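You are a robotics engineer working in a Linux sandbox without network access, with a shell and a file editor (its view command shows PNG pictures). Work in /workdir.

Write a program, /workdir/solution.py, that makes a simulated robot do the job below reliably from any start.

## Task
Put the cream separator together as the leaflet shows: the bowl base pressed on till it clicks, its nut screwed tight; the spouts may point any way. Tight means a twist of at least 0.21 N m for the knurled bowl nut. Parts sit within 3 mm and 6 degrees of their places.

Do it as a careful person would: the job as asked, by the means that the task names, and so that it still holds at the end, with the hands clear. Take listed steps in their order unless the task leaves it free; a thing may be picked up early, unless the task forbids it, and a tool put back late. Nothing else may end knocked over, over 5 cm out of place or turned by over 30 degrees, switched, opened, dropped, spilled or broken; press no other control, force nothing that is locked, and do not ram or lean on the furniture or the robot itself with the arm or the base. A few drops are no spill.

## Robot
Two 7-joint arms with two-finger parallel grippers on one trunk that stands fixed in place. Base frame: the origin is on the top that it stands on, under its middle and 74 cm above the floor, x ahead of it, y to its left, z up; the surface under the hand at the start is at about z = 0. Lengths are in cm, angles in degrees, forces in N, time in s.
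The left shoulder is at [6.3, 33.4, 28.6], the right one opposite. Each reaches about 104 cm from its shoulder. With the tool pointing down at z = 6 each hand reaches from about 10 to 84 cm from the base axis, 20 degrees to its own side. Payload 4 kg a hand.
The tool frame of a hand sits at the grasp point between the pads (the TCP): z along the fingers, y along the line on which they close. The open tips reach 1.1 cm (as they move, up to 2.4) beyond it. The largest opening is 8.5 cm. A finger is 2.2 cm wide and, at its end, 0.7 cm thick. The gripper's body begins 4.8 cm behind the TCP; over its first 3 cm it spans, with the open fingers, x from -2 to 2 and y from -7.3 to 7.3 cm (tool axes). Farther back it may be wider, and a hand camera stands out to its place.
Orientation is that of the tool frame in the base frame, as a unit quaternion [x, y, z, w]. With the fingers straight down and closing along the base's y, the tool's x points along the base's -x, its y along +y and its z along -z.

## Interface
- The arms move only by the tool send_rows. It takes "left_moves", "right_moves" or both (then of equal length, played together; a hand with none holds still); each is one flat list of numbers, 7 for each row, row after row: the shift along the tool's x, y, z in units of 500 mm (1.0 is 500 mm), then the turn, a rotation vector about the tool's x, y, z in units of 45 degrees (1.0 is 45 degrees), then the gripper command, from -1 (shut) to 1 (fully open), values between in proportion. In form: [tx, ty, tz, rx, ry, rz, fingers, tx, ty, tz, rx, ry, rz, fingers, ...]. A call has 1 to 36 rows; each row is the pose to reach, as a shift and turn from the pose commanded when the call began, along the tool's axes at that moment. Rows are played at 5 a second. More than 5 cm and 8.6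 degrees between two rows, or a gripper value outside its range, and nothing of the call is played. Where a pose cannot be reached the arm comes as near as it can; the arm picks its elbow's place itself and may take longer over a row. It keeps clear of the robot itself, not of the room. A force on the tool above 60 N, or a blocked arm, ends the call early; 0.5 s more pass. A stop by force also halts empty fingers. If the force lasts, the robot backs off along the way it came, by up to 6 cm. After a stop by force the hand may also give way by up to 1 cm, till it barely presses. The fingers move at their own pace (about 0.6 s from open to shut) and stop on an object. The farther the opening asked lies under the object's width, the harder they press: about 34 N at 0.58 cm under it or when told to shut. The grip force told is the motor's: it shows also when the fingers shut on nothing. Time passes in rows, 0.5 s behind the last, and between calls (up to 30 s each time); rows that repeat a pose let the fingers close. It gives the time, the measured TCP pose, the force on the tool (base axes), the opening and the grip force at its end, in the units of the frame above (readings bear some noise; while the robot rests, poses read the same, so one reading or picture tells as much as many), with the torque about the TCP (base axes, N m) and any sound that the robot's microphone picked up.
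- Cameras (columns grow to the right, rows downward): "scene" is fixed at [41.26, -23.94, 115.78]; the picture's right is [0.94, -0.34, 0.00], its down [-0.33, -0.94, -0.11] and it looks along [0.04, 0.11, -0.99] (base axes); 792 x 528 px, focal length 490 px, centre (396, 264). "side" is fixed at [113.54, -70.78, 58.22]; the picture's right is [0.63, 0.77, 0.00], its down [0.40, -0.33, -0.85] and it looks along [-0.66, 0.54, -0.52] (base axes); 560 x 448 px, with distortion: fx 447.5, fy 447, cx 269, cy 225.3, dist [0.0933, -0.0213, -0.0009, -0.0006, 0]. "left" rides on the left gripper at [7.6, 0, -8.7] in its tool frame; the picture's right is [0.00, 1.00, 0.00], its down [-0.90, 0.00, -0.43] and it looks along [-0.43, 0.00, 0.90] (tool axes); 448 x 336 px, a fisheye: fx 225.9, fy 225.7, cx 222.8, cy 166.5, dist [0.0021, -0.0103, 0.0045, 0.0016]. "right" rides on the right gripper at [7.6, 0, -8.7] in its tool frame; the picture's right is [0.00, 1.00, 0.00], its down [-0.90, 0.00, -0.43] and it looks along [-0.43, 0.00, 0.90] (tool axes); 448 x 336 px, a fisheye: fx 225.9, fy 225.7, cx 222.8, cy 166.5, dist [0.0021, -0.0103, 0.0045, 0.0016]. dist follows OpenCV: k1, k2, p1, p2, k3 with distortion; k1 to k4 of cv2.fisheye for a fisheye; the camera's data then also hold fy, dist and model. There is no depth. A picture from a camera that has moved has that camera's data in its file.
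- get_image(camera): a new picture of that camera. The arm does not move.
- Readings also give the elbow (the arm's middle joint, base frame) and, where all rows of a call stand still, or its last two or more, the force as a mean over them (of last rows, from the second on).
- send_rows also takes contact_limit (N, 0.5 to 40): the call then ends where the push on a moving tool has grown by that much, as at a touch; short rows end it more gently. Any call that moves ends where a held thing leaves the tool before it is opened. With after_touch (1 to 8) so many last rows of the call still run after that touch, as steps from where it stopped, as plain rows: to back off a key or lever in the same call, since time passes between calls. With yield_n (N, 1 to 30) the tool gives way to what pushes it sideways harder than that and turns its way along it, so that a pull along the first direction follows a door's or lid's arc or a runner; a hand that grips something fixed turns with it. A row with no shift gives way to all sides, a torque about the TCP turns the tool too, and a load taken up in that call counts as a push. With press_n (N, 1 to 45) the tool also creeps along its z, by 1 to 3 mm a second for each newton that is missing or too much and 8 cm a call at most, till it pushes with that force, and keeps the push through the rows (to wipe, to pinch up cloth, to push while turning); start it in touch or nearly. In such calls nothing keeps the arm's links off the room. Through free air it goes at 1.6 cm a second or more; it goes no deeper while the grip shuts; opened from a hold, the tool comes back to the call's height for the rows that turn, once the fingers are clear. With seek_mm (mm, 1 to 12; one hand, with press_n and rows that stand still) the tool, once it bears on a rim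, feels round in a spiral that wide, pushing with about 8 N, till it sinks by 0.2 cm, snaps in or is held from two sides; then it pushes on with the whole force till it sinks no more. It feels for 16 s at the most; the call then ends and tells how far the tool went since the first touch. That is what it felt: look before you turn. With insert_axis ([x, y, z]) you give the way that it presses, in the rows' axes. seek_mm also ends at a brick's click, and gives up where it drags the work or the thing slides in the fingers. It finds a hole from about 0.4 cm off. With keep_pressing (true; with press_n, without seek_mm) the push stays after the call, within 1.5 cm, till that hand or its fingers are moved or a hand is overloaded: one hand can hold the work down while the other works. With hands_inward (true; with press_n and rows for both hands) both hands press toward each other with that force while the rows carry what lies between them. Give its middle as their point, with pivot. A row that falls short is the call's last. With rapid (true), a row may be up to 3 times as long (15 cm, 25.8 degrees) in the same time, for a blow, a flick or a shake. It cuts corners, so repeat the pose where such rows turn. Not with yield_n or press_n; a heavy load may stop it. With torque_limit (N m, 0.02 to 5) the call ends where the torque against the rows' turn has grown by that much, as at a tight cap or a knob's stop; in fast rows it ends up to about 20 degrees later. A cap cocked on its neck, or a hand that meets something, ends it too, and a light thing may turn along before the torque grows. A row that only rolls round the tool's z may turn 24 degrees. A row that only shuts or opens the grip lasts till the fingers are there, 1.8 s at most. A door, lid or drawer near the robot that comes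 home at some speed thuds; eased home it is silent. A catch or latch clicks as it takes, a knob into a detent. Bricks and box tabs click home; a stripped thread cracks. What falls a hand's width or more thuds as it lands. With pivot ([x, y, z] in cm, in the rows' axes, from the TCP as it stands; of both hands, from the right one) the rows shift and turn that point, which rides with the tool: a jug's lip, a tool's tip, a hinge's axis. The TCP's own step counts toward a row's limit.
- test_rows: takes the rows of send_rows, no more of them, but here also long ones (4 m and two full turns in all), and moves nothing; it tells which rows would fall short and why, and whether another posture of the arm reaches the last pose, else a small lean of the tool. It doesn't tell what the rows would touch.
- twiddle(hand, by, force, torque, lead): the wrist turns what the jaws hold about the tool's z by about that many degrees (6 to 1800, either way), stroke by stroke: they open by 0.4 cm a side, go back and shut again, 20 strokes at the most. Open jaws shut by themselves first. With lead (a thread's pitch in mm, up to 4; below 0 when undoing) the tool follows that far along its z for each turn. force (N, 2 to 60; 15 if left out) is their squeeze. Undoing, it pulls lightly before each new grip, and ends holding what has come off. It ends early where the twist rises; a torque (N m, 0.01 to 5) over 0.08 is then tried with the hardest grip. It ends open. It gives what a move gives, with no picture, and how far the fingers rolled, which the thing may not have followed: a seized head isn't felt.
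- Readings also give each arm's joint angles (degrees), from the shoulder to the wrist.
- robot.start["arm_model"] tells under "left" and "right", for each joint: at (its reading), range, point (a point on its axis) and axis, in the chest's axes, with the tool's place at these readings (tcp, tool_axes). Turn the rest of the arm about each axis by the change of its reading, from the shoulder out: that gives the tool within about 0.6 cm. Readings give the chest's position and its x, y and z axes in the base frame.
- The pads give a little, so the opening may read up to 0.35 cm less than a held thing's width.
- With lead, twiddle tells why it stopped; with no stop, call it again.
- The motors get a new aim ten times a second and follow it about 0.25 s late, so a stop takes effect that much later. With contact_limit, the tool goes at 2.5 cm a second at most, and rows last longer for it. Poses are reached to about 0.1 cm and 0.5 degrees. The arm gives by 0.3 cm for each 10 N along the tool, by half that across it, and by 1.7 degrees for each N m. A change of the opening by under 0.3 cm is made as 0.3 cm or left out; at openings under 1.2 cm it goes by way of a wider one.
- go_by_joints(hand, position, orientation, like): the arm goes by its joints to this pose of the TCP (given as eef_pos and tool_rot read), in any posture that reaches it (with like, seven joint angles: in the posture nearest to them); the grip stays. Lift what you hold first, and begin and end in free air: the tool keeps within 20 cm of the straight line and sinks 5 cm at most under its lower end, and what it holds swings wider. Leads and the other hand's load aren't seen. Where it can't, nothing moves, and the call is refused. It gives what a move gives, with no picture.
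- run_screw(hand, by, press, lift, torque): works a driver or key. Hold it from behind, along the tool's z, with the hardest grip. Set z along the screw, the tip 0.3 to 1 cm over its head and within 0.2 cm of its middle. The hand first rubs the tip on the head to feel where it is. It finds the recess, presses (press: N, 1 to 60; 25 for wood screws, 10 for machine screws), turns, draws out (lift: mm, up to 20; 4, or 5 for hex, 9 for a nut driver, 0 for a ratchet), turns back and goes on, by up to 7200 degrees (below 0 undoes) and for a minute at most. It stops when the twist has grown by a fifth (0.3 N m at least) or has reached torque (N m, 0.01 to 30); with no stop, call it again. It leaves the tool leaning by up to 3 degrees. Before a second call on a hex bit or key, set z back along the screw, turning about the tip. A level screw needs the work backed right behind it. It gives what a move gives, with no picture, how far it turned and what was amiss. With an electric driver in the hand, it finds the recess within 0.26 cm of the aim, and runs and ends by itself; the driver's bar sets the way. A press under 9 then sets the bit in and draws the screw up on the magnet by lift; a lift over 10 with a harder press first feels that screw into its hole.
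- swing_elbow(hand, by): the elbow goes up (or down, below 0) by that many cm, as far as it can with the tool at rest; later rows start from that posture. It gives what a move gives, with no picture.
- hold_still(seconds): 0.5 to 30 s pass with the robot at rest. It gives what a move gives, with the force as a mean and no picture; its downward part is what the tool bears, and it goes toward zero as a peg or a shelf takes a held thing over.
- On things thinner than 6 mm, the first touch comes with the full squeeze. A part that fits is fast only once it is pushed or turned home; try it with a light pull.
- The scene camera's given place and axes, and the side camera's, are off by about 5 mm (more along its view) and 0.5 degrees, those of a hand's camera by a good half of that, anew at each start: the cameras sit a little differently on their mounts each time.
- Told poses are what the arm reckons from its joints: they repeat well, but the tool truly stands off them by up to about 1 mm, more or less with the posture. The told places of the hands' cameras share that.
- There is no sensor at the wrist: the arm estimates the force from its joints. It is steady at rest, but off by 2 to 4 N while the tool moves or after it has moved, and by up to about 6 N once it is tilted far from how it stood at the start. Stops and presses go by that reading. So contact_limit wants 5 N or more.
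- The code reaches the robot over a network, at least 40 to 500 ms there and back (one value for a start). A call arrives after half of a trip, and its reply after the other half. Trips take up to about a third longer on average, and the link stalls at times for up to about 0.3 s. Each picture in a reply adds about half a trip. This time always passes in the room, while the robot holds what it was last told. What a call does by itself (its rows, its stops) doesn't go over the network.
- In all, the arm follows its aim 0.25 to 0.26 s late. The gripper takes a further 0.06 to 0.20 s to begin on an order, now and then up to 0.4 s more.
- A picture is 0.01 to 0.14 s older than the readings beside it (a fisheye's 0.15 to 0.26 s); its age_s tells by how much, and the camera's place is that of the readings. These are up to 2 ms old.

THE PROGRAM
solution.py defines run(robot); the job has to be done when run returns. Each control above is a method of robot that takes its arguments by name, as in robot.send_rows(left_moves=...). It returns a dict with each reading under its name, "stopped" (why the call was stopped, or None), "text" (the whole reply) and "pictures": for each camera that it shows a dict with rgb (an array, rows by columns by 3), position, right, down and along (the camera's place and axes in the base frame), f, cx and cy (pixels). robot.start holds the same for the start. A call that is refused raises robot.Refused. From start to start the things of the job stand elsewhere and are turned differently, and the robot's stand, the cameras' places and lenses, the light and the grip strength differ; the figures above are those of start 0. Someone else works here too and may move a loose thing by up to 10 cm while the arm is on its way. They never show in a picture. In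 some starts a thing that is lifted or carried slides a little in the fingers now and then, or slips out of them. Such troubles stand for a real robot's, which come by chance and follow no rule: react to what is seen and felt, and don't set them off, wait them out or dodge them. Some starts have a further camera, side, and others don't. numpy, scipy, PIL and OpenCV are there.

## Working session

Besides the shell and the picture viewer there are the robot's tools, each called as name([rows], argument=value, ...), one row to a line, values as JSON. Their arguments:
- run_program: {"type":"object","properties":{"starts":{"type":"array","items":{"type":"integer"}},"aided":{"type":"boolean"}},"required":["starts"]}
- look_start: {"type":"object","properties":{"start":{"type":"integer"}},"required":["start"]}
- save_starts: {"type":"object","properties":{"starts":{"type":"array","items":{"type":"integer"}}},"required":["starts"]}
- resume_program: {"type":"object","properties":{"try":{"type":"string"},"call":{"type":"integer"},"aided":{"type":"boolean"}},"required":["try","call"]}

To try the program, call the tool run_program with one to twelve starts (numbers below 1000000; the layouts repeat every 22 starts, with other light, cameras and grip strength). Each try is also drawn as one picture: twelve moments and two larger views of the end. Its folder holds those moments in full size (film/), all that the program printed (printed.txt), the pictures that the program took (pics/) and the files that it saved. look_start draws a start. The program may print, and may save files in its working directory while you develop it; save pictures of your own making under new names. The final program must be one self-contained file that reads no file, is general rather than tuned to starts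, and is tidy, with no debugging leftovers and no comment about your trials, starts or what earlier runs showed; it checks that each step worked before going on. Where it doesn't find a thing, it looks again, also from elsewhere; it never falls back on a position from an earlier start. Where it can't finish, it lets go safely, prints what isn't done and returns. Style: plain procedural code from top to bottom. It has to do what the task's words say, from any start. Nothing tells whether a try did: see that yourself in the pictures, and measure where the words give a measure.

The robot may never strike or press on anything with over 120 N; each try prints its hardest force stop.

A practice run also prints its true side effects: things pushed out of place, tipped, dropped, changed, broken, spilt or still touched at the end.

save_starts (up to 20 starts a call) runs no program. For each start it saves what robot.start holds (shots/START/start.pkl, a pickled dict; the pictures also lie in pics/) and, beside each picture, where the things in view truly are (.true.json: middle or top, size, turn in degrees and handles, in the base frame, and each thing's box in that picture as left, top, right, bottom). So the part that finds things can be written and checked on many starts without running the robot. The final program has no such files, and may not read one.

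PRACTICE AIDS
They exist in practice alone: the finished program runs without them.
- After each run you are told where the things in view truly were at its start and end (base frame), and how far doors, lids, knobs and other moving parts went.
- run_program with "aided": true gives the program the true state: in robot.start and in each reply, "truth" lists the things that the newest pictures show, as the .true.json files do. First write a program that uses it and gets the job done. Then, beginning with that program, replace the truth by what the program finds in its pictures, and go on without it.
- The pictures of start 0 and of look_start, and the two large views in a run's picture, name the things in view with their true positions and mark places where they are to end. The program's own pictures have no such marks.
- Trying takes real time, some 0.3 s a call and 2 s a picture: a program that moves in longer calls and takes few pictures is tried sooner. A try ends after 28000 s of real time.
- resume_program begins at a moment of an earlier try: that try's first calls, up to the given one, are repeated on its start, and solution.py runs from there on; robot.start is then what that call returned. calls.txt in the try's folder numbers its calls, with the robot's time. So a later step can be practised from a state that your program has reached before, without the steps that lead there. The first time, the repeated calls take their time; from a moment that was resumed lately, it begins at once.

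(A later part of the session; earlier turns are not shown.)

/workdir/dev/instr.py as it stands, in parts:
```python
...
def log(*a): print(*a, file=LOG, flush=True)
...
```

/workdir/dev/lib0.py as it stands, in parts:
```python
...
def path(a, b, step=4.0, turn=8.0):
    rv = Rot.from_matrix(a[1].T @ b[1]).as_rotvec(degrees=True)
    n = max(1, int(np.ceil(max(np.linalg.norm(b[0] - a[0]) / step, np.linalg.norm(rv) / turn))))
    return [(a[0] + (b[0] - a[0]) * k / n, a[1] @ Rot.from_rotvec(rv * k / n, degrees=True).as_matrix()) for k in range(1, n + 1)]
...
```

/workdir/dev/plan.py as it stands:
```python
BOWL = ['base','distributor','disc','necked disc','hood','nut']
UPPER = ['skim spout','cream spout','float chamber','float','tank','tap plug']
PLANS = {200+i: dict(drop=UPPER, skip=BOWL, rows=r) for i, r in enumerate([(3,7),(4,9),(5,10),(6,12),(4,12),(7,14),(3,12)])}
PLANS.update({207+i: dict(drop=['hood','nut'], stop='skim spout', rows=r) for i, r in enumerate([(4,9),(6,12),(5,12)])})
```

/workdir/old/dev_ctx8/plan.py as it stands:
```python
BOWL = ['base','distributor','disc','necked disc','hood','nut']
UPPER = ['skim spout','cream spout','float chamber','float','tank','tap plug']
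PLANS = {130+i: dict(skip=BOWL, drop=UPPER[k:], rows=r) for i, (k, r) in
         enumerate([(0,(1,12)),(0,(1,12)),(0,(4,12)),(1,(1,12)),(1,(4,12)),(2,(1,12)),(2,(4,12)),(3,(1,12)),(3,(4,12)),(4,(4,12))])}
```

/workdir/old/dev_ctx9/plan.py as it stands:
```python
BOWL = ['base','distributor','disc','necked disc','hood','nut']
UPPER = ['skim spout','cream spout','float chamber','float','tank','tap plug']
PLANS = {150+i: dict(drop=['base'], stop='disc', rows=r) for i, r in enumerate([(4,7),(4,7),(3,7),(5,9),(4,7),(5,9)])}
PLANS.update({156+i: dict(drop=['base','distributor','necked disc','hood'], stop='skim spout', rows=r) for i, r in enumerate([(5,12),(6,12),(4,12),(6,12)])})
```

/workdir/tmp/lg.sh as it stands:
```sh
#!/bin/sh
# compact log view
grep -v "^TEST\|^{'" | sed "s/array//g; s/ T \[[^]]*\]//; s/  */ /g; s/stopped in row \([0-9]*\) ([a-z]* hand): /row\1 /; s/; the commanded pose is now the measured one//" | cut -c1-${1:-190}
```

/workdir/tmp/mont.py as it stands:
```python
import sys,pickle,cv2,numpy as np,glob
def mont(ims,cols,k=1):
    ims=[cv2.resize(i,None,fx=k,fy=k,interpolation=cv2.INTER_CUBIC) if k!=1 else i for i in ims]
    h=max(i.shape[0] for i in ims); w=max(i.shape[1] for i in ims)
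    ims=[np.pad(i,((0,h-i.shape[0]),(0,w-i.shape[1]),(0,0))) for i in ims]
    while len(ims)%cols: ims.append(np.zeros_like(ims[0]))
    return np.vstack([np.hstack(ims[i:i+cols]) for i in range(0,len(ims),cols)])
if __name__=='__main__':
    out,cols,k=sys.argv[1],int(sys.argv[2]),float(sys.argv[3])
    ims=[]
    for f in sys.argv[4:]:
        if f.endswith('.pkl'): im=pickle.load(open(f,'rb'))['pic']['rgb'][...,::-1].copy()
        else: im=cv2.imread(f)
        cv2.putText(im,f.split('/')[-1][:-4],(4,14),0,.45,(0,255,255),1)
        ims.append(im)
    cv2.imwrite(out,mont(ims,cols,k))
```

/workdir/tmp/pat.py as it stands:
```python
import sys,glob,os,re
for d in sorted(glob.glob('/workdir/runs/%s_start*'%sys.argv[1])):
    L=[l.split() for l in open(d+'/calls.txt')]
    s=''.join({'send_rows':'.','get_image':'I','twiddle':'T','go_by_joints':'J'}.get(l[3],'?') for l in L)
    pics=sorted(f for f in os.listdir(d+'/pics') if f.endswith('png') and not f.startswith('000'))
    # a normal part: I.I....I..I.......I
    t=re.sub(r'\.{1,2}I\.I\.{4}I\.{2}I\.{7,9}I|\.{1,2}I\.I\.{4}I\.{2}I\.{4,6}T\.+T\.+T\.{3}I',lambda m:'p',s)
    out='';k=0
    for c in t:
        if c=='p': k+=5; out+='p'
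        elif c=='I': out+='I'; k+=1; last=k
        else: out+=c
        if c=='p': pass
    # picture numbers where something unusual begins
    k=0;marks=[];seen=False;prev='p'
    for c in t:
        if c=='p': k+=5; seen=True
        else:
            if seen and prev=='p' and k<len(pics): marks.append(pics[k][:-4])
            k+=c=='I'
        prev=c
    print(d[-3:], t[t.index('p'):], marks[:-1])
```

run_program(starts=[200,201,202,203,204,205,206,207,208,209], aided=true)

```text
start 200: the program ran to its end; ended at 562 s after 299 calls; force stops 0; side effects: none; picture: runs/037_start200/film.png
truly, at the start (base frame, cm): bowl distributor middle [30.3, -44.8, 3.0], turned 89.0 degrees; bowl disc middle [49.3, -62.8, 3.5], turned 90.0 degrees; bowl disc middle [49.3, -55.3, 3.5], turned 90.0 degrees; bowl disc middle [49.3, -47.8, 3.5], turned 90.0 degrees; bowl disc middle [49.3, -40.3, 3.5], turned 90.0 degrees; bowl disc middle [41.7, -62.8, 3.5], turned 90.0 degrees; bowl disc middle [41.7, -55.3, 3.5], turned 90.0 degrees; bowl disc middle [41.7, -47.8, 3.5], turned 90.0 degrees; necked disc middle [29.0, -57.0, 1.7], turned 95.0 degrees; bowl hood middle [32.7, -66.0, 3.9], turned 93.0 degrees; skim milk spout middle [49.6, -13.6, 3.7], turned -103.0 degrees; cream spout middle [45.4, 7.6, 2.4], turned -94.0 degrees; float chamber middle [26.3, -12.0, 1.7], turned 106.0 degrees; milk float middle [45.4, -32.5, 1.2], turned 90.0 degrees; milk tank middle [23.0, 12.0, 3.6], turned 83.0 degrees; tap plug middle [41.7, -40.3, 5.1], turned 90.0 degrees
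truly, at the end (base frame, cm): bowl distributor middle [30.3, -44.8, 3.0], turned 89.0 degrees; bowl disc middle [49.3, -62.8, 3.5], turned 90.0 degrees; bowl disc middle [49.3, -55.3, 3.5], turned 90.0 degrees; bowl disc middle [49.3, -47.8, 3.5], turned 90.0 degrees; bowl disc middle [49.3, -40.3, 3.5], turned 90.0 degrees; bowl disc middle [41.7, -62.8, 3.5], turned 90.0 degrees; bowl disc middle [41.7, -55.3, 3.5], turned 90.0 degrees; bowl disc middle [41.7, -47.8, 3.5], turned 90.0 degrees; necked disc middle [29.0, -57.0, 1.7], turned 95.0 degrees; bowl hood middle [32.7, -66.0, 3.9], turned 93.0 degrees; skim milk spout middle [34.4, -27.7, 9.3], turned -122.0 degrees; cream spout middle [34.4, -27.6, 14.8], turned -122.0 degrees; float chamber middle [36.1, -25.0, 18.3], turned 57.0 degrees; milk float middle [36.0, -25.1, 18.7], turned 123.0 degrees; milk tank middle [36.0, -25.0, 23.0], turned 38.0 degrees; tap plug middle [36.0, -25.0, 24.1], turned 117.0 degrees
The separator is put together.

start 201: the program ran to its end; ended at 900 s after 364 calls; force stops 0; side effects: none; picture: runs/037_start201/film.png
truly, at the start (base frame, cm): bowl distributor middle [37.1, -4.6, 3.0], turned 80.0 degrees; bowl disc middle [54.3, -17.8, 3.5], turned 90.0 degrees; bowl disc middle [54.3, -10.3, 3.5], turned 90.0 degrees; bowl disc middle [54.3, -2.8, 3.5], turned 90.0 degrees; bowl disc middle [54.3, 4.7, 3.5], turned 90.0 degrees; bowl disc middle [46.7, -17.8, 3.5], turned 90.0 degrees; bowl disc middle [46.7, -10.3, 3.5], turned 90.0 degrees; bowl disc middle [46.7, -2.8, 3.5], turned 90.0 degrees; necked disc middle [33.7, -12.7, 1.7], turned 93.0 degrees; bowl hood middle [32.1, -25.7, 3.9], turned 58.0 degrees; skim milk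 spout middle [52.9, 31.0, 3.7], turned -102.0 degrees; cream spout middle [46.4, 56.4, 2.4], turned -67.0 degrees; float chamber middle [31.8, 35.8, 1.7], turned 58.0 degrees; milk float middle [50.8, 13.4, 1.2], turned 83.0 degrees; milk tank middle [26.7, 55.2, 3.6], turned 94.0 degrees; tap plug middle [46.7, 4.7, 5.1], turned 90.0 degrees
truly, at the end (base frame, cm): bowl distributor middle [37.1, -4.6, 3.0], turned 80.0 degrees; bowl disc middle [54.3, -17.8, 3.5], turned 90.0 degrees; bowl disc middle [54.3, -10.3, 3.5], turned 90.0 degrees; bowl disc middle [54.3, -2.8, 3.5], turned 90.0 degrees; bowl disc middle [54.3, 4.7, 3.5], turned 90.0 degrees; bowl disc middle [46.7, -17.8, 3.5], turned 90.0 degrees; bowl disc middle [46.7, -10.3, 3.5], turned 90.0 degrees; bowl disc middle [46.7, -2.8, 3.5], turned 90.0 degrees; necked disc middle [33.7, -12.7, 1.7], turned 93.0 degrees; bowl hood middle [32.1, -25.7, 3.9], turned 58.0 degrees; skim milk spout middle [37.9, 20.0, 9.3], turned 179.0 degrees; cream spout middle [38.0, 20.0, 14.8], turned 180.0 degrees; float chamber middle [41.0, 20.0, 18.3], turned 34.0 degrees; milk float middle [48.3, 15.5, 2.4], turned 56.0 degrees; milk tank middle [41.0, 20.1, 23.0], turned 29.0 degrees; tap plug middle [33.0, 16.7, 1.0], turned 17.0 degrees
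Not done, still to be fitted: tap plug

start 202: the program ran to its end; ended at 416 s after 109 calls; force stops 0; side effects: none; picture: runs/037_start202/film.png
truly, at the start (base frame, cm): bowl distributor middle [55.6, -35.7, 3.0], turned 123.0 degrees; bowl disc middle [79.2, -30.7, 3.5], turned 135.0 degrees; bowl disc middle [73.9, -25.4, 3.5], turned 135.0 degrees; bowl disc middle [68.6, -20.1, 3.5], turned 135.0 degrees; bowl disc middle [63.3, -14.8, 3.5], turned 135.0 degrees; bowl disc middle [73.9, -36.1, 3.5], turned 135.0 degrees; bowl disc middle [68.6, -30.8, 3.5], turned 135.0 degrees; bowl disc middle [63.3, -25.5, 3.5], turned 135.0 degrees; necked disc middle [62.0, -41.1, 1.7], turned 159.0 degrees; bowl hood middle [76.9, -46.5, 3.9], turned 113.0 degrees; skim milk spout middle [44.9, 2.8, 3.7], turned -45.0 degrees; cream spout middle [30.8, 16.5, 2.4], turned -45.0 degrees; float chamber middle [26.2, -3.8, 1.7], turned 132.0 degrees; milk float middle [53.6, -8.9, 1.2], turned 135.0 degrees; milk tank middle [13.2, 10.4, 3.6], turned 137.0 degrees; tap plug middle [58.0, -20.2, 5.1], turned 135.0 degrees
truly, at the end (base frame, cm): bowl distributor middle [55.6, -35.7, 3.0], turned 123.0 degrees; bowl disc middle [79.2, -30.7, 3.5], turned 135.0 degrees; bowl disc middle [73.9, -25.4, 3.5], turned 135.0 degrees; bowl disc middle [68.6, -20.1, 3.5], turned 135.0 degrees; bowl disc middle [63.3, -14.8, 3.5], turned 135.0 degrees; bowl disc middle [73.9, -36.1, 3.5], turned 135.0 degrees; bowl disc middle [68.6, -30.8, 3.5], turned 135.0 degrees; bowl disc middle [63.3, -25.5, 3.5], turned 135.0 degrees; necked disc middle [62.0, -41.1, 1.7], turned 159.0 degrees; bowl hood middle [76.9, -46.5, 3.9], turned 113.0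 degrees; skim milk spout middle [53.2, -6.6, 4.3], turned -76.0 degrees; cream spout middle [30.8, 16.5, 2.4], turned -45.0 degrees; float chamber middle [26.2, -3.8, 1.7], turned 132.0 degrees; milk float middle [52.6, -9.6, 1.2], turned 135.0 degrees; milk tank middle [13.2, 10.4, 3.6], turned 137.0 degrees; tap plug middle [58.0, -20.2, 5.1], turned 135.0 degrees
Not done, still to be fitted: skim spout, cream spout, float chamber, float, tank, tap plug

start 203: the program ran to its end; ended at 478 s after 127 calls; force stops 0; side effects: none; picture: runs/037_start203/film.png
truly, at the start (base frame, cm): bowl distributor middle [30.8, -55.3, 3.0], turned 100.0 degrees; bowl disc middle [54.3, -67.7, 3.5], turned 90.0 degrees; bowl disc middle [54.3, -60.2, 3.5], turned 90.0 degrees; bowl disc middle [54.3, -52.7, 3.5], turned 90.0 degrees; bowl disc middle [54.3, -45.2, 3.5], turned 90.0 degrees; bowl disc middle [46.7, -67.7, 3.5], turned 90.0 degrees; bowl disc middle [46.7, -60.2, 3.5], turned 90.0 degrees; bowl disc middle [46.7, -52.7, 3.5], turned 90.0 degrees; necked disc middle [32.6, -63.2, 1.7], turned 91.0 degrees; bowl hood middle [35.4, -74.5, 3.9], turned 62.0 degrees; skim milk spout middle [53.2, -17.3, 3.7], turned -98.0 degrees; cream spout middle [55.3, 3.8, 2.4], turned -84.0 degrees; float chamber middle [23.1, -23.9, 1.7], turned 70.0 degrees; milk float middle [52.1, -35.2, 1.2], turned 93.0 degrees; milk tank middle [31.1, 4.4, 3.6], turned 99.0 degrees; tap plug middle [46.7, -45.2, 5.1], turned 90.0 degrees
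truly, at the end (base frame, cm): bowl distributor middle [30.8, -55.3, 3.0], turned 100.0 degrees; bowl disc middle [54.3, -67.7, 3.5], turned 90.0 degrees; bowl disc middle [54.3, -60.2, 3.5], turned 90.0 degrees; bowl disc middle [54.3, -52.7, 3.5], turned 90.0 degrees; bowl disc middle [54.3, -45.2, 3.5], turned 90.0 degrees; bowl disc middle [46.7, -67.7, 3.5], turned 90.0 degrees; bowl disc middle [46.7, -60.2, 3.5], turned 90.0 degrees; bowl disc middle [46.7, -52.7, 3.5], turned 90.0 degrees; necked disc middle [32.6, -63.2, 1.7], turned 91.0 degrees; bowl hood middle [35.4, -74.5, 3.9], turned 62.0 degrees; skim milk spout middle [31.5, -13.2, 4.4], turned 161.0 degrees; cream spout middle [55.3, 3.8, 2.4], turned -84.0 degrees; float chamber middle [23.1, -23.9, 1.7], turned 70.0 degrees; milk float middle [52.1, -35.2, 1.2], turned 93.0 degrees; milk tank middle [31.1, 4.4, 3.6], turned 99.0 degrees; tap plug middle [46.7, -45.2, 5.1], turned 90.0 degrees
Not done, still to be fitted: skim spout, cream spout, float chamber, float, tank, tap plug

start 204: the program ran to its end; ended at 665 s after 215 calls; force stops 0; side effects: none; picture: runs/037_start204/film.png
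truly, at the start (base frame, cm): bowl distributor middle [30.2, -49.6, 3.0], turned 78.0 degrees; bowl disc middle [49.3, -62.8, 3.5], turned 90.0 degrees; bowl disc middle [49.3, -55.3, 3.5], turned 90.0 degrees; bowl disc middle [49.3, -47.8, 3.5], turned 90.0 degrees; bowl disc middle [49.3, -40.3, 3.5], turned 90.0 degrees; bowl disc middle [41.7, -62.8, 3.5], turned 90.0 degrees; bowl disc middle [41.7, -55.3, 3.5], turned 90.0 degrees; bowl disc middle [41.7, -47.8, 3.5], turned 90.0 degrees; necked disc middle [32.4, -59.2, 1.7], turned 99.0 degrees; bowl hood middle [29.3, -67.9, 3.9], turned 96.0 degrees; skim milk spout middle [48.9, -13.3, 3.7], turned -104.0 degrees; cream spout middle [47.9, 11.0, 2.4], turned -86.0 degrees; float chamber middle [22.9, -13.9, 1.7], turned 116.0 degrees; milk float middle [47.1, -30.7, 1.2], turned 82.0 degrees; milk tank middle [30.7, 12.0, 3.6], turned 91.0 degrees; tap plug middle [41.7, -40.3, 5.1], turned 90.0 degrees
truly, at the end (base frame, cm): bowl distributor middle [30.2, -49.6, 3.0], turned 78.0 degrees; bowl disc middle [49.3, -62.8, 3.5], turned 90.0 degrees; bowl disc middle [49.3, -55.3, 3.5], turned 90.0 degrees; bowl disc middle [49.3, -47.8, 3.5], turned 90.0 degrees; bowl disc middle [49.3, -40.3, 3.5], turned 90.0 degrees; bowl disc middle [41.7, -62.8, 3.5], turned 90.0 degrees; bowl disc middle [41.7, -55.3, 3.5], turned 90.0 degrees; bowl disc middle [41.7, -47.8, 3.5], turned 90.0 degrees; necked disc middle [32.4, -59.2, 1.7], turned 99.0 degrees; bowl hood middle [29.3, -67.9, 3.9], turned 96.0 degrees; skim milk spout middle [37.2, -22.1, 9.3], turned 67.0 degrees; cream spout middle [33.0, -23.7, 14.8], turned 158.0 degrees; float chamber middle [26.1, 0.1, 1.7], turned -80.0 degrees; milk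 float middle [47.1, -30.7, 1.2], turned 82.0 degrees; milk tank middle [30.6, 12.9, 3.6], turned 89.0 degrees; tap plug middle [41.7, -40.3, 5.1], turned 90.0 degrees
Not done, still to be fitted: float chamber, float, tank, tap plug

start 205: the program ran to its end; ended at 586 s after 174 calls; force stops 0; side effects: none; picture: runs/037_start205/film.png
truly, at the start (base frame, cm): bowl distributor middle [33.3, -53.2, 3.0], turned 93.0 degrees; bowl disc middle [54.3, -67.7, 3.5], turned 90.0 degrees; bowl disc middle [54.3, -60.2, 3.5], turned 90.0 degrees; bowl disc middle [54.3, -52.7, 3.5], turned 90.0 degrees; bowl disc middle [54.3, -45.2, 3.5], turned 90.0 degrees; bowl disc middle [46.7, -67.7, 3.5], turned 90.0 degrees; bowl disc middle [46.7, -60.2, 3.5], turned 90.0 degrees; bowl disc middle [46.7, -52.7, 3.5], turned 90.0 degrees; necked disc middle [33.2, -64.2, 1.7], turned 77.0 degrees; bowl hood middle [37.3, -73.6, 3.9], turned 111.0 degrees; skim milk spout middle [54.5, -18.0, 3.7], turned -94.0 degrees; cream spout middle [53.4, 7.5, 2.4], turned -89.0 degrees; float chamber middle [34.6, -11.4, 1.7], turned 84.0 degrees; milk float middle [52.3, -36.2, 1.2], turned 70.0 degrees; milk tank middle [34.9, 8.1, 3.6], turned 112.0 degrees; tap plug middle [46.7, -45.2, 5.1], turned 90.0 degrees
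truly, at the end (base frame, cm): bowl distributor middle [33.3, -53.2, 3.0], turned 93.0 degrees; bowl disc middle [54.3, -67.7, 3.5], turned 90.0 degrees; bowl disc middle [54.3, -60.2, 3.5], turned 90.0 degrees; bowl disc middle [54.3, -52.7, 3.5], turned 90.0 degrees; bowl disc middle [54.3, -45.2, 3.5], turned 90.0 degrees; bowl disc middle [46.7, -67.7, 3.5], turned 90.0 degrees; bowl disc middle [46.7, -60.2, 3.5], turned 90.0 degrees; bowl disc middle [46.7, -52.7, 3.5], turned 90.0 degrees; necked disc middle [33.2, -64.2, 1.7], turned 77.0 degrees; bowl hood middle [37.3, -73.6, 3.9], turned 111.0 degrees; skim milk spout middle [37.9, -30.7, 9.3], turned -169.0 degrees; cream spout middle [53.8, -27.2, 4.4], turned -52.0 degrees; float chamber middle [34.2, -10.9, 1.7], turned 84.0 degrees; milk float middle [52.3, -36.2, 1.2], turned 70.0 degrees; milk tank middle [34.9, 8.1, 3.6], turned 112.0 degrees; tap plug middle [46.7, -45.2, 5.1], turned 90.0 degrees
Not done, still to be fitted: cream spout, float chamber, float, tank, tap plug

start 206: the program ran to its end; ended at 1014 s after 384 calls; force stops 0; side effects: none; picture: runs/037_start206/film.png
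truly, at the start (base frame, cm): bowl distributor middle [32.0, -54.7, 3.0], turned 87.0 degrees; bowl disc middle [54.3, -67.7, 3.5], turned 90.0 degrees; bowl disc middle [54.3, -60.2, 3.5], turned 90.0 degrees; bowl disc middle [54.3, -52.7, 3.5], turned 90.0 degrees; bowl disc middle [54.3, -45.2, 3.5], turned 90.0 degrees; bowl disc middle [46.7, -67.7, 3.5], turned 90.0 degrees; bowl disc middle [46.7, -60.2, 3.5], turned 90.0 degrees; bowl disc middle [46.7, -52.7, 3.5], turned 90.0 degrees; necked disc middle [36.5, -62.6, 1.7], turned 73.0 degrees; bowl hood middle [34.8, -72.6, 3.9], turned 58.0 degrees; skim milk spout middle [53.3, -18.5, 3.7], turned -91.0 degrees; cream spout middle [50.6, 9.0, 2.4], turned -93.0 degrees; float chamber middle [31.8, -18.3, 1.7], turned 118.0 degrees; milk float middle [51.7, -37.0, 1.2], turned 87.0 degrees; milk tank middle [30.1, 8.2, 3.6], turned 78.0 degrees; tap plug middle [46.7, -45.2, 5.1], turned 90.0 degrees
truly, at the end (base frame, cm): bowl distributor middle [32.0, -54.7, 3.0], turned 87.0 degrees; bowl disc middle [54.3, -67.7, 3.5], turned 90.0 degrees; bowl disc middle [54.3, -60.2, 3.5], turned 90.0 degrees; bowl disc middle [54.3, -52.7, 3.5], turned 90.0 degrees; bowl disc middle [54.3, -45.2, 3.5], turned 90.0 degrees; bowl disc middle [46.7, -67.7, 3.5], turned 90.0 degrees; bowl disc middle [46.7, -60.2, 3.5], turned 90.0 degrees; bowl disc middle [46.7, -52.7, 3.5], turned 90.0 degrees; necked disc middle [36.5, -62.6, 1.7], turned 73.0 degrees; bowl hood middle [34.8, -72.6, 3.9], turned 58.0 degrees; skim milk spout middle [43.9, -16.5, 4.3], turned -8.0 degrees; cream spout middle [43.0, -22.0, 4.6], turned 17.0 degrees; float chamber middle [30.1, -17.0, 1.7], turned 121.0 degrees; milk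 float middle [53.9, -37.4, 1.2], turned 106.0 degrees; milk tank middle [30.1, 8.2, 3.6], turned 78.0 degrees; tap plug middle [46.7, -45.2, 5.1], turned 90.0 degrees
Not done, still to be fitted: cream spout, float chamber, float, tank, tap plug

start 207: the program ran to its end; ended at 930 s after 409 calls; force stops 0; side effects: none; picture: runs/037_start207/film.png
truly, at the start (base frame, cm): bowl distributor middle [37.5, -35.2, 3.0], turned 101.0 degrees; bowl disc middle [79.2, -30.7, 3.5], turned 135.0 degrees; bowl disc middle [73.9, -25.4, 3.5], turned 135.0 degrees; bowl disc middle [68.6, -20.1, 3.5], turned 135.0 degrees; bowl disc middle [63.3, -14.8, 3.5], turned 135.0 degrees; bowl disc middle [73.9, -36.1, 3.5], turned 135.0 degrees; bowl disc middle [68.6, -30.8, 3.5], turned 135.0 degrees; bowl disc middle [63.3, -25.5, 3.5], turned 135.0 degrees; necked disc middle [45.5, -45.1, 1.7], turned 165.0 degrees; bowl hood middle [70.0, -48.7, 3.9], turned 146.0 degrees; skim milk spout middle [44.0, 3.9, 3.7], turned -43.0 degrees; cream spout middle [31.4, 18.9, 2.4], turned -45.0 degrees; float chamber middle [29.2, -4.1, 1.7], turned 124.0 degrees; milk float middle [53.6, -8.8, 1.2], turned 148.0 degrees; milk tank middle [15.3, 7.4, 3.6], turned 128.0 degrees; tap plug middle [57.9, -20.2, 5.1], turned 135.0 degrees
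truly, at the end (base frame, cm): bowl distributor middle [43.1, -13.4, 10.7], turned 133.0 degrees; bowl disc middle [43.2, -13.4, 11.8], turned 165.0 degrees; bowl disc middle [43.1, -13.4, 10.8], turned 169.0 degrees; bowl disc middle [43.1, -13.5, 9.8], turned 162.0 degrees; bowl disc middle [43.1, -13.5, 8.8], turned 77.0 degrees; bowl disc middle [43.1, -13.4, 11.3], turned 162.0 degrees; bowl disc middle [43.1, -13.5, 10.3], turned 167.0 degrees; bowl disc middle [43.1, -13.5, 9.3], turned 169.0 degrees; necked disc middle [43.2, -13.4, 13.0], turned -149.0 degrees; bowl hood middle [43.1, -13.4, 11.6], turned -169.0 degrees; skim milk spout middle [44.0, 3.9, 3.7], turned -43.0 degrees; cream spout middle [31.4, 18.9, 2.4], turned -45.0 degrees; float chamber middle [29.2, -4.1, 1.7], turned 124.0 degrees; milk float middle [53.5, -10.4, 1.2], turned 141.0 degrees; milk tank middle [15.3, 7.4, 3.6], turned 128.0 degrees; tap plug middle [57.9, -20.2, 5.1], turned 135.0 degrees
Not done, still to be fitted: skim spout, cream spout, float chamber, float, tank, tap plug

start 208: the program ran to its end; ended at 779 s after 319 calls; force stops 0; side effects: none; picture: runs/037_start208/film.png
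truly, at the start (base frame, cm): bowl distributor middle [33.1, -49.9, 3.0], turned 76.0 degrees; bowl disc middle [49.3, -62.8, 3.5], turned 90.0 degrees; bowl disc middle [49.3, -55.3, 3.5], turned 90.0 degrees; bowl disc middle [49.3, -47.8, 3.5], turned 90.0 degrees; bowl disc middle [49.3, -40.3, 3.5], turned 90.0 degrees; bowl disc middle [41.7, -62.8, 3.5], turned 90.0 degrees; bowl disc middle [41.7, -55.3, 3.5], turned 90.0 degrees; bowl disc middle [41.7, -47.8, 3.5], turned 90.0 degrees; necked disc middle [30.8, -59.1, 1.7], turned 88.0 degrees; bowl hood middle [31.7, -70.9, 3.9], turned 60.0 degrees; skim milk spout middle [47.7, -12.1, 3.7], turned -96.0 degrees; cream spout middle [48.3, 12.5, 2.4], turned -95.0 degrees; float chamber middle [20.9, -10.7, 1.7], turned 65.0 degrees; milk float middle [46.2, -31.0, 1.2], turned 90.0 degrees; milk tank middle [24.4, 13.0, 3.6], turned 110.0 degrees; tap plug middle [41.7, -40.3, 5.1], turned 90.0 degrees
truly, at the end (base frame, cm): bowl distributor middle [36.0, -25.1, 10.7], turned 87.0 degrees; bowl disc middle [36.0, -25.1, 11.8], turned 146.0 degrees; bowl disc middle [36.0, -25.1, 10.8], turned 161.0 degrees; bowl disc middle [36.0, -25.1, 9.8], turned 149.0 degrees; bowl disc middle [36.0, -25.1, 8.8], turned 60.0 degrees; bowl disc middle [36.0, -25.1, 11.3], turned 150.0 degrees; bowl disc middle [36.0, -25.1, 10.3], turned 149.0 degrees; bowl disc middle [36.0, -25.1, 9.3], turned 62.0 degrees; necked disc middle [36.1, -25.1, 13.0], turned 150.0 degrees; bowl hood middle [16.7, -41.6, 3.2], turned 47.0 degrees; skim milk spout middle [47.7, -12.1, 3.7], turned -96.0 degrees; cream spout middle [48.3, 12.5, 2.4], turned -95.0 degrees; float chamber middle [20.9, -10.7, 1.7], turned 65.0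 degrees; milk float middle [46.2, -31.0, 1.2], turned 90.0 degrees; milk tank middle [24.4, 13.0, 3.6], turned 110.0 degrees; tap plug middle [41.7, -40.3, 5.1], turned 90.0 degrees
Not done, still to be fitted: hood, nut, skim spout, cream spout, float chamber, float, tank, tap plug

start 209: the program ran to its end; ended at 1702 s after 581 calls; force stops 0; side effects: sep nut on the floor; picture: runs/037_start209/film.png
truly, at the start (base frame, cm): bowl distributor middle [17.1, -47.6, 3.0], turned 113.0 degrees; bowl disc middle [44.3, -67.8, 3.5], turned 90.0 degrees; bowl disc middle [44.3, -60.3, 3.5], turned 90.0 degrees; bowl disc middle [44.3, -52.8, 3.5], turned 90.0 degrees; bowl disc middle [44.3, -45.3, 3.5], turned 90.0 degrees; bowl disc middle [36.7, -67.8, 3.5], turned 90.0 degrees; bowl disc middle [36.7, -60.3, 3.5], turned 90.0 degrees; bowl disc middle [36.7, -52.8, 3.5], turned 90.0 degrees; necked disc middle [24.0, -60.2, 1.7], turned 118.0 degrees; bowl hood middle [28.3, -75.8, 3.9], turned 95.0 degrees; skim milk spout middle [43.6, -19.5, 3.7], turned -102.0 degrees; cream spout middle [38.7, 4.9, 2.4], turned -73.0 degrees; float chamber middle [16.6, -12.3, 1.7], turned 114.0 degrees; milk float middle [41.8, -37.0, 1.2], turned 95.0 degrees; milk tank middle [18.3, 6.4, 3.6], turned 91.0 degrees; tap plug middle [36.7, -45.3, 5.1], turned 90.0 degrees
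truly, at the end (base frame, cm): bowl distributor middle [31.0, -30.1, 10.7], turned 172.0 degrees; bowl disc middle [31.0, -30.1, 11.8], turned 146.0 degrees; bowl disc middle [31.0, -30.1, 10.8], turned 144.0 degrees; bowl disc middle [31.0, -30.1, 9.8], turned 144.0 degrees; bowl disc middle [31.0, -30.0, 8.8], turned 139.0 degrees; bowl disc middle [31.0, -30.1, 11.3], turned 146.0 degrees; bowl disc middle [31.0, -30.1, 10.3], turned 145.0 degrees; bowl disc middle [31.0, -30.0, 9.3], turned 142.0 degrees; necked disc middle [30.9, -30.1, 13.0], turned -178.0 degrees; bowl hood middle [30.9, -30.0, 11.6], turned -116.0 degrees; skim milk spout middle [43.6, -19.5, 3.7], turned -102.0 degrees; cream spout middle [38.7, 4.9, 2.4], turned -73.0 degrees; float chamber middle [16.6, -12.3, 1.7], turned 114.0 degrees; milk float middle [41.8, -37.0, 1.2], turned 95.0 degrees; milk tank middle [18.3, 6.4, 3.6], turned 91.0 degrees; tap plug middle [36.7, -45.3, 5.1], turned 90.0 degrees
Not done, still to be fitted: nut, skim spout, cream spout, float chamber, float, tank, tap plug
```

```bash
cd /workdir; cp old/final_v3.py solution.py; cp -r dev old/dev_ctx11; for s in 201 202 203 204 205; do echo "=== $s"; cat runs/037_start$s/log.txt | tmp/lg.sh 150 | grep "FORCED\|== fit\|LOST\|likeliest\|^plan\|touched\|CRASH\|seated" | awk '/FORCED/{d=$0} {print}' | tail -22; done
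```

```text
=== 201
FORCED DROP tank row 8
== fit tank 1
likeliest tank [(([34.17, 37.81, 0.31]), ([-0.01, -0. , 1. ]), 0.73), (([34.17, 37.81, 0.31]), ([-0.01, -0. , 1. ]), 0.73), (([34.17, 37.81, 0.31]), (
plan tank left [10.46 0. 0. ] 5.9
plan tank left [10.5 0. 0. ] 5.9
seated tank 1 [-0.05 0.04 0.08] tilt 1.9 match 0.73
== fit tap plug 0
plan tap plug left [-34.73 0. 0. ] 5.9
plan tap plug left [-34.79 0. 0. ] 5.9
FORCED DROP tap plug row 6
== fit tap plug 1
likeliest tap plug [(([48.13, -2.07, 6.4 ]), ([ 0.6 , 0.1 , -0.79]), 0.43), (([48.13, -2.08, 6.37]), ([ 0.6 , 0.11, -0.79]), 0.43), (([48.2 , -2.04, 6
likeliest tap plug [(([53.01, -9.3 , 5.63]), ([-0.82, 0.13, -0.56]), 0.42), (([53.31, 1.58, 7.35]), ([-0.03, -0.31, -0.95]), 0.41), (([53.53, 1.62, 7.
likeliest tap plug [(([50.33, -6.77, 1.79]), ([ 0.97, -0.2 , -0.14]), 0.48), (([50.49, 2.31, 7.53]), ([ 0.49, -0.23, -0.84]), 0.39), (([51.66, 11.16, 
likeliest tap plug [(([54.14, -6.71, 1.86]), ([-0.92, -0.4 , 0. ]), 0.4), (([54.14, -6.7 , 1.86]), ([-0.92, -0.4 , 0. ]), 0.4), (([54.13, -6.69, 1.86]
likeliest tap plug [(([32.24, 20.58, 0.77]), ([ 0.19, -0.97, 0.18]), 0.45), (([32.26, 20.65, 0.84]), ([ 0.18, -0.97, 0.16]), 0.44), (([34.9 , 15.49, 8
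likeliest tap plug [(([25.8 , 27.93, 3.5 ]), ([ 0.89, -0.18, -0.42]), 0.17), (([33.18, 32.69, 4.11]), ([ 0.02, -0.89, -0.45]), 0.17), (([25.72, 26.79,
likeliest tap plug [(([31.95, 20.6 , 0.47]), ([ 0.25, -0.95, 0.2 ]), 0.56), (([31.44, 19.72, -0.13]), ([ 0.48, -0.62, 0.63]), 0.5), (([32.43, 21.01, 2
likeliest tap plug [(([28.69, 26.28, 10.35]), ([ 0.13, -0.15, -0.98]), 0.25), (([27.4 , 25.96, 9.84]), ([ 0.31, -0.12, -0.94]), 0.23), (([28.34, 26.26
LOST tap plug
seated tank 3 [-0.07 0.06 0.12] tilt 1.4 match 0.74
seated tap plug 3 [-0.07 0.05 -1.11] tilt 0.3 match 0.31
=== 202
plan skim spout right [46.36 0. 1. ] 5.9
plan skim spout right [46.31 0. 1. ] 5.9
FORCED DROP skim spout row 5
== fit skim spout 1
likeliest skim spout [(([48.99, -4.82, 5.58]), ([0.97, 0.24, 0.01]), 0.8), (([48.99, -4.82, 5.58]), ([0.97, 0.24, 0.01]), 0.8), (([49. , -4.82, 5.58])
== fit skim spout 2
likeliest skim spout [(([48.99, -4.8 , 5.65]), ([0.97, 0.24, 0.01]), 0.77), (([56.19, -3.04, 5.67]), ([-0.97, -0.24, -0.01]), 0.77), (([48.94, -4.9 , 
== fit skim spout 3
likeliest skim spout [(([48.99, -4.77, 5.64]), ([0.97, 0.23, 0. ]), 0.77), (([56.19, -3.03, 5.65]), ([-0.97, -0.24, -0. ]), 0.77), (([55.59, -3.19, 4.
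== fit skim spout 4
likeliest skim spout [(([48.99, -4.79, 5.62]), ([0.97, 0.23, 0.01]), 0.77), (([56.19, -3.06, 5.61]), ([-0.97, -0.23, -0. ]), 0.76), (([55.55, -3.17, 5
== fit skim spout 5
likeliest skim spout [(([49. , -4.78, 5.64]), ([0.97, 0.24, 0.01]), 0.77), (([56.19, -3.02, 5.66]), ([-0.97, -0.24, -0. ]), 0.76), (([55.7 , -3.12, 5.
== fit skim spout 6
likeliest skim spout [(([48.98, -4.78, 5.6 ]), ([0.97, 0.23, 0.01]), 0.77), (([56.18, -3.06, 5.61]), ([-0.97, -0.23, -0. ]), 0.76), (([55.55, -3.17, 5
== fit skim spout 7
likeliest skim spout [(([48.96, -4.78, 5.61]), ([0.97, 0.24, 0. ]), 0.77), (([56.15, -3.03, 5.59]), ([-0.97, -0.24, 0. ]), 0.76), (([55.56, -3.19, 4.9
== fit skim spout 8
likeliest skim spout [(([49.01, -4.79, 5.71]), ([ 0.97, 0.24, -0.01]), 0.77), (([56.19, -3.03, 5.61]), ([-0.97, -0.24, 0.01]), 0.76), (([55.4 , -2.96,
== fit skim spout 9
likeliest skim spout [(([48.96, -4.78, 5.66]), ([ 0.97, 0.24, -0. ]), 0.78), (([56.15, -3.02, 5.6 ]), ([-0.97, -0.24, 0.01]), 0.77), (([55.6 , -3.12, 
LOST skim spout
=== 203
seated skim spout 1 [-0.05 0.05 -0.14] tilt 0.5 match 0.03
seated skim spout 3 [-0.03 0.06 -0.02] tilt 1.3 match 0.08
== fit skim spout 1
likeliest skim spout [(([ 33.02, -17.62, 5.68]), ([0.33, 0.94, 0. ]), 0.85), (([ 33.03, -17.62, 5.68]), ([0.33, 0.94, 0. ]), 0.85), (([ 33.03, -17.62,
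likeliest skim spout [(([ 35.42, -10.6 , 5.63]), ([-0.33, -0.94, 0.02]), 0.81), (([ 32.98, -17.59, 5.73]), ([ 0.33, 0.94, -0.01]), 0.8), (([ 35.55, -1
== fit skim spout 2
likeliest skim spout [(([ 35.41, -10.58, 5.65]), ([-0.33, -0.94, 0.01]), 0.8), (([ 35.41, -10.58, 5.65]), ([-0.33, -0.94, 0.01]), 0.8), (([ 32.98, -17
== fit skim spout 3
likeliest skim spout [(([ 35.39, -10.56, 5.64]), ([-0.33, -0.95, 0.01]), 0.82), (([ 35.39, -10.56, 5.64]), ([-0.33, -0.95, 0.01]), 0.82), (([ 32.97, -
== fit skim spout 4
likeliest skim spout [(([ 35.4 , -10.58, 5.64]), ([-0.33, -0.94, 0. ]), 0.82), (([ 35.4 , -10.58, 5.64]), ([-0.33, -0.94, 0. ]), 0.82), (([ 32.96, -17
== fit skim spout 5
likeliest skim spout [(([ 35.39, -10.56, 5.63]), ([-0.33, -0.94, 0.01]), 0.81), (([ 35.39, -10.56, 5.63]), ([-0.33, -0.94, 0.01]), 0.81), (([ 32.96, -
== fit skim spout 6
likeliest skim spout [(([ 35.4 , -10.56, 5.65]), ([-0.33, -0.95, 0. ]), 0.82), (([ 35.4 , -10.56, 5.65]), ([-0.33, -0.95, 0. ]), 0.82), (([ 32.97, -17
== fit skim spout 7
likeliest skim spout [(([ 35.41, -10.54, 5.65]), ([-0.33, -0.94, 0.01]), 0.81), (([ 35.41, -10.54, 5.65]), ([-0.33, -0.94, 0.01]), 0.81), (([ 32.97, -
== fit skim spout 8
likeliest skim spout [(([ 35.4 , -10.56, 5.67]), ([-0.33, -0.94, 0.01]), 0.82), (([ 35.4 , -10.56, 5.67]), ([-0.33, -0.94, 0.01]), 0.82), (([ 32.97, -
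== fit skim spout 9
likeliest skim spout [(([ 35.4 , -10.56, 5.62]), ([-0.33, -0.94, 0.01]), 0.81), (([ 35.4 , -10.56, 5.62]), ([-0.33, -0.94, 0.01]), 0.81), (([ 32.95, -
LOST skim spout
=== 204
plan cream spout right [ 69.21 -26. 1. ] 2.0
plan cream spout right [ 69.02 -26. 1. ] 2.0
seated cream spout 1 [-0.01 0.12 0.11] tilt 0.7 match 0.87
== fit float chamber 0
plan float chamber right [48.55 0. 1. ] 5.8
plan float chamber right [63.22 0. 1. ] 5.8
FORCED DROP float chamber row 11
seated float chamber 1 [-0.09 0.04 -1.86] tilt 3.3 match 0.16
seated float chamber 3 [-0.08 -0. -2.09] tilt 3.0 match 0.12
== fit float chamber 1
likeliest float chamber [(([26.91, -1.9 , 0.8 ]), ([-0.07, 0.22, 0.97]), 0.55), (([26.52, -2.2 , 1.24]), ([0.17, 0.18, 0.97]), 0.51), (([26.32, -2.53,
likeliest float chamber [(([26.12, 0.16, -0.59]), ([-0.01, -0.02, 1. ]), 0.69), (([26.27, 0.51, -0.1 ]), ([-0.1 , 0.02, 0.99]), 0.59), (([ 36.04, -25.
plan float chamber right [43.79 0. -1. ] 5.7
plan float chamber right [43.79 0. -1. ] 5.8
touched [0.02 0.01 2.14 0.26 0.02 0.21]
== fit float chamber 2
likeliest float chamber [(([25.1 , 1.4 , 6.47]), ([ 0.69, -0.32, 0.65]), 0.35), (([24.25, 0.69, 6.19]), ([0.66, 0.04, 0.75]), 0.34), (([24.78, 1.09, 5
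likeliest float chamber [(([ 10.6 , -46.15, 1.01]), ([0.01, 0.08, 1. ]), 0.49), (([ 10.17, -46.23, 0.62]), ([0.1 , 0.01, 1. ]), 0.48), (([26.49, -2.8 
likeliest float chamber [(([ 9.44, -51.89, 5.12]), ([0.85, 0.29, 0.45]), 0.19), (([ 8.94, -48.25, 6.23]), ([0.31, 0.62, 0.72]), 0.18), (([ 7.77, -55.2
likeliest float chamber [(([ 10.76, -45.01, -0.29]), ([-0.06, -0.05, 1. ]), 0.37), (([ 14.42, -61.6 , 0.93]), ([ 0.02, -0.01, 1. ]), 0.33), (([ 14.32,
likeliest float chamber [(([26.84, 1.74, 7.73]), ([0.94, 0.05, 0.34]), 0.36), (([62.34, 4.53, 5.29]), ([-0.99, 0.1 , 0.03]), 0.31), (([62.03, 1.75, 5.
LOST float chamber
=== 205
seated cream spout 1 [-0.02 -0.1 -0.46] tilt 0.6 match 0.00
seated cream spout 3 [-0.03 -0.16 -0.09] tilt 1.3 match 0.00
== fit cream spout 1
likeliest cream spout [(([ 53.84, -23.48, 5.69]), ([-0.79, -0.6 , 0.13]), 0.66), (([ 49.29, -26.88, 6.86]), ([ 0.78, 0.58, -0.21]), 0.61), (([ 49.53, 
likeliest cream spout [(([ 54.88, -22.71, 5.72]), ([-0.8 , -0.59, -0.11]), 0.6), (([ 50.86, -25.66, 5.35]), ([0.81, 0.56, 0.16]), 0.47), (([ 55.41, -2
== fit cream spout 2
likeliest cream spout [(([ 50.18, -26.33, 5.63]), ([ 0.79, 0.61, -0.01]), 0.76), (([ 50.84, -25.97, 5.6 ]), ([0.73, 0.68, 0.1 ]), 0.5), (([ 50.33, -25
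== fit cream spout 3
likeliest cream spout [(([ 50.21, -26.32, 5.66]), ([ 0.79, 0.61, -0. ]), 0.81), (([ 54.09, -23.17, 5.54]), ([-0.77, -0.64, 0.04]), 0.57), (([ 53.66, -
== fit cream spout 4
likeliest cream spout [(([ 50.24, -26.32, 5.71]), ([ 0.78, 0.62, -0. ]), 0.78), (([ 54.79, -22.83, 6.23]), ([-0.79, -0.6 , -0.1 ]), 0.64), (([ 49.54, 
== fit cream spout 5
likeliest cream spout [(([ 50.19, -26.3 , 5.64]), ([ 0.79, 0.61, -0. ]), 0.82), (([ 54.77, -22.81, 6.16]), ([-0.79, -0.61, -0.09]), 0.66), (([ 53.86, 
== fit cream spout 6
likeliest cream spout [(([ 50.2 , -26.31, 5.61]), ([ 0.79, 0.62, -0. ]), 0.8), (([ 56.72, -25. , 5.84]), ([-0.8 , -0.58, -0.12]), 0.54), (([ 56.59, -2
== fit cream spout 7
likeliest cream spout [(([ 50.21, -26.31, 5.64]), ([0.79, 0.62, 0. ]), 0.81), (([ 54.5 , -23.07, 5.85]), ([-0.81, -0.58, -0.1 ]), 0.65), (([ 50.56, -2
== fit cream spout 8
likeliest cream spout [(([ 50.17, -26.28, 5.62]), ([ 0.79, 0.62, -0.01]), 0.81), (([ 55.04, -22.75, 6.31]), ([-0.81, -0.57, -0.13]), 0.61), (([ 54.08,
== fit cream spout 9
likeliest cream spout [(([ 50.2 , -26.31, 5.63]), ([ 0.79, 0.62, -0. ]), 0.81), (([ 54.46, -23.06, 5.71]), ([-0.81, -0.58, -0.11]), 0.66), (([ 50.51, 
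LOST cream spout
```

```bash
cd /workdir; python3 - <<'E'
import cv2,glob,numpy as np,sys
sys.path.insert(0,'tmp')
from mont import mont
ims=[]
for s in (201,202,203,204,205,206,208):
    im=cv2.imread('runs/037_start%d/film.png'%s)[600:1000,20:620].copy()
    cv2.putText(im,str(s),(4,24),0,.8,(0,255,255),2); ims.append(im)
cv2.imwrite('tmp/m1.png',mont(ims,3,.8))
E
```

```text
(no output)
```

View /workdir/tmp/m1.png

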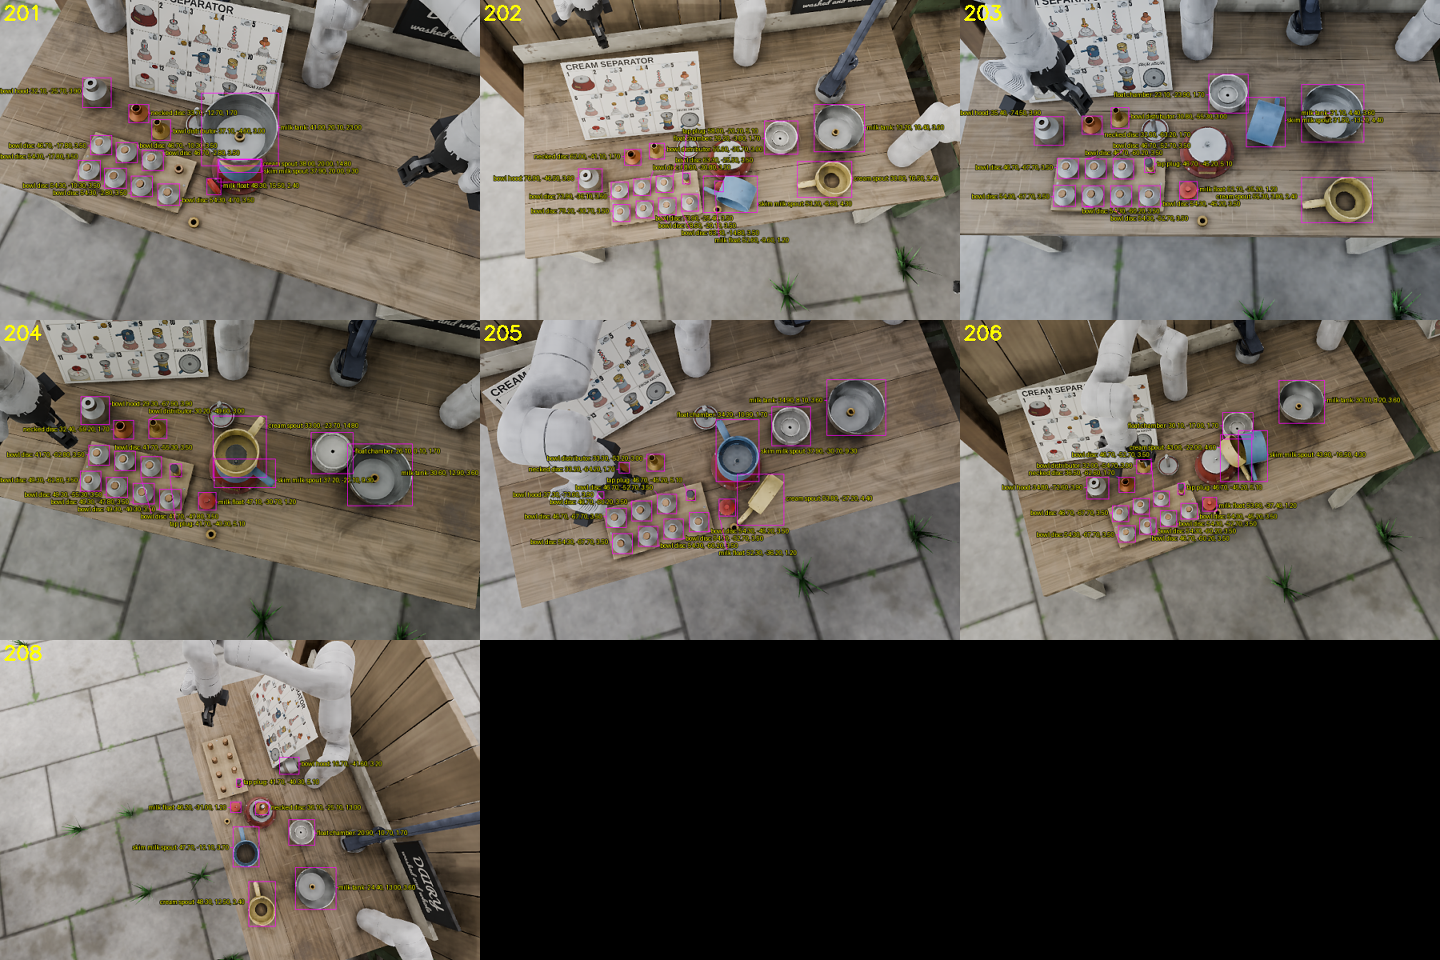

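```bash
cd /workdir; python3 - <<'E'
import glob,re,os,collections
tot=collections.Counter(); slips=[]
for f in sorted(glob.glob('runs/*/log.txt')):
    L=open(f).read().split('\n')
    if any('FORCED' in l for l in L): continue
    kind=None
    for i,l in enumerate(L):
        m=re.match(r'== fit (.*) (\d+)',l)
        if m:
            kind=m.group(1)
            if m.group(2)=='0': tot[kind]+=1
        if 'left the tool' in l:
            p=re.search(r'\[([^\]]*)\]',l).group(1).split()[:3]
            row=re.search(r'row (\d+)',l)
            slips.append((f.split('/')[1],kind,p,row and row.group(1)))
print(tot)
for s in slips: print(s)
E
for r in 016 017 018 019 020 021 022 023 024 025 026 027 028; do ls -d runs/${r}_* 2>/dev/null | wc -l; done | tr '\n' ' '; python3 tmp/pat.py 028 2>&1 | cut -c1-150
```

```text
Counter({'disc': 273, 'nut': 41, 'base': 39, 'distributor': 39, 'necked disc': 39, 'hood': 39, 'tap plug': 31, 'skim spout': 30, 'cream spout': 30, 'float chamber': 29, 'float': 29, 'tank': 29})
('013_start2', None, ['20.39', '-30.45', '19.43'], '4')
('017_start2', 'hood', ['34.32', '-44.58', '11.34'], '7')
('017_start3', 'nut', ['40.97', '19.82', '20.47'], '4')
('017_start9', 'base', ['45.88', '-20.75', '18.05'], '5')
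('018_start15', 'necked disc', ['33.48', '-3.47', '6.75'], '1')
('018_start15', 'hood', ['36.62', '8.35', '11.33'], '8')
('018_start15', 'tap plug', ['46.87', '14.67', '11.54'], '1')
('018_start16', 'disc', ['47.62', '-41.57', '12.25'], '7')
('020_start102', 'tank', ['32.3', '-9.98', '18.52'], '8')
('020_start104', 'necked disc', ['37.37', '-43.32', '13.22'], '9')
('020_start104', 'necked disc', ['36.6', '-47.13', '6.79'], '4')
('020_start107', 'distributor', ['46.08', '-21.44', '23.28'], '8')
('022_start121', 'tank', ['24.59', '-11.91', '22.23'], '10')
('022_start122', 'hood', ['57.93', '-32.53', '11.24'], '6')
('022_start122', 'tank', ['10.17', '13.25', '5.95'], '4')
('029_start163', 'distributor', ['39.87', '-26.21', '16.43'], '6')
('029_start163', 'hood', ['52.68', '-26.04', '15.47'], '10')
1 10 10 10 10 10 10 10 10 1 1 10 10 160 ppppppppppppppppp.I.I.I. []
161 pppppppppppppppppp.I.I.I. []
162 pppppppppppp.Ipppppp.I.I.I. ['344_right']
163 pppppppppppppp.I.I....I.....I.I.I.I.I.I.I.I.I....I...I.I.I.I.I.I.I.I.I.I.I.I.I.I.I.I.I.I.I.I.I.I.I.I.I.I.I.I. []
164 pppppppppppppppppp.I.I.I. []
165 pppppppppppppppppp.I.I.I. []
166 pppppppppppppppppp.I.I.I. []
167 ppppppppp.I.I....I...I.I.I.I.I....I..I....T....I.I.I.I.I.I.I.I.I.I.I.I.I.I.I.I.I.I.I.I.I.I.I....IT..T..T..T..T..T......I.I.I.I.I....IT..T..T..T..T
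168 pppppppppppppppppp.I.I.I. []
169 pppppppppppppppppp.I.I.I. []
```

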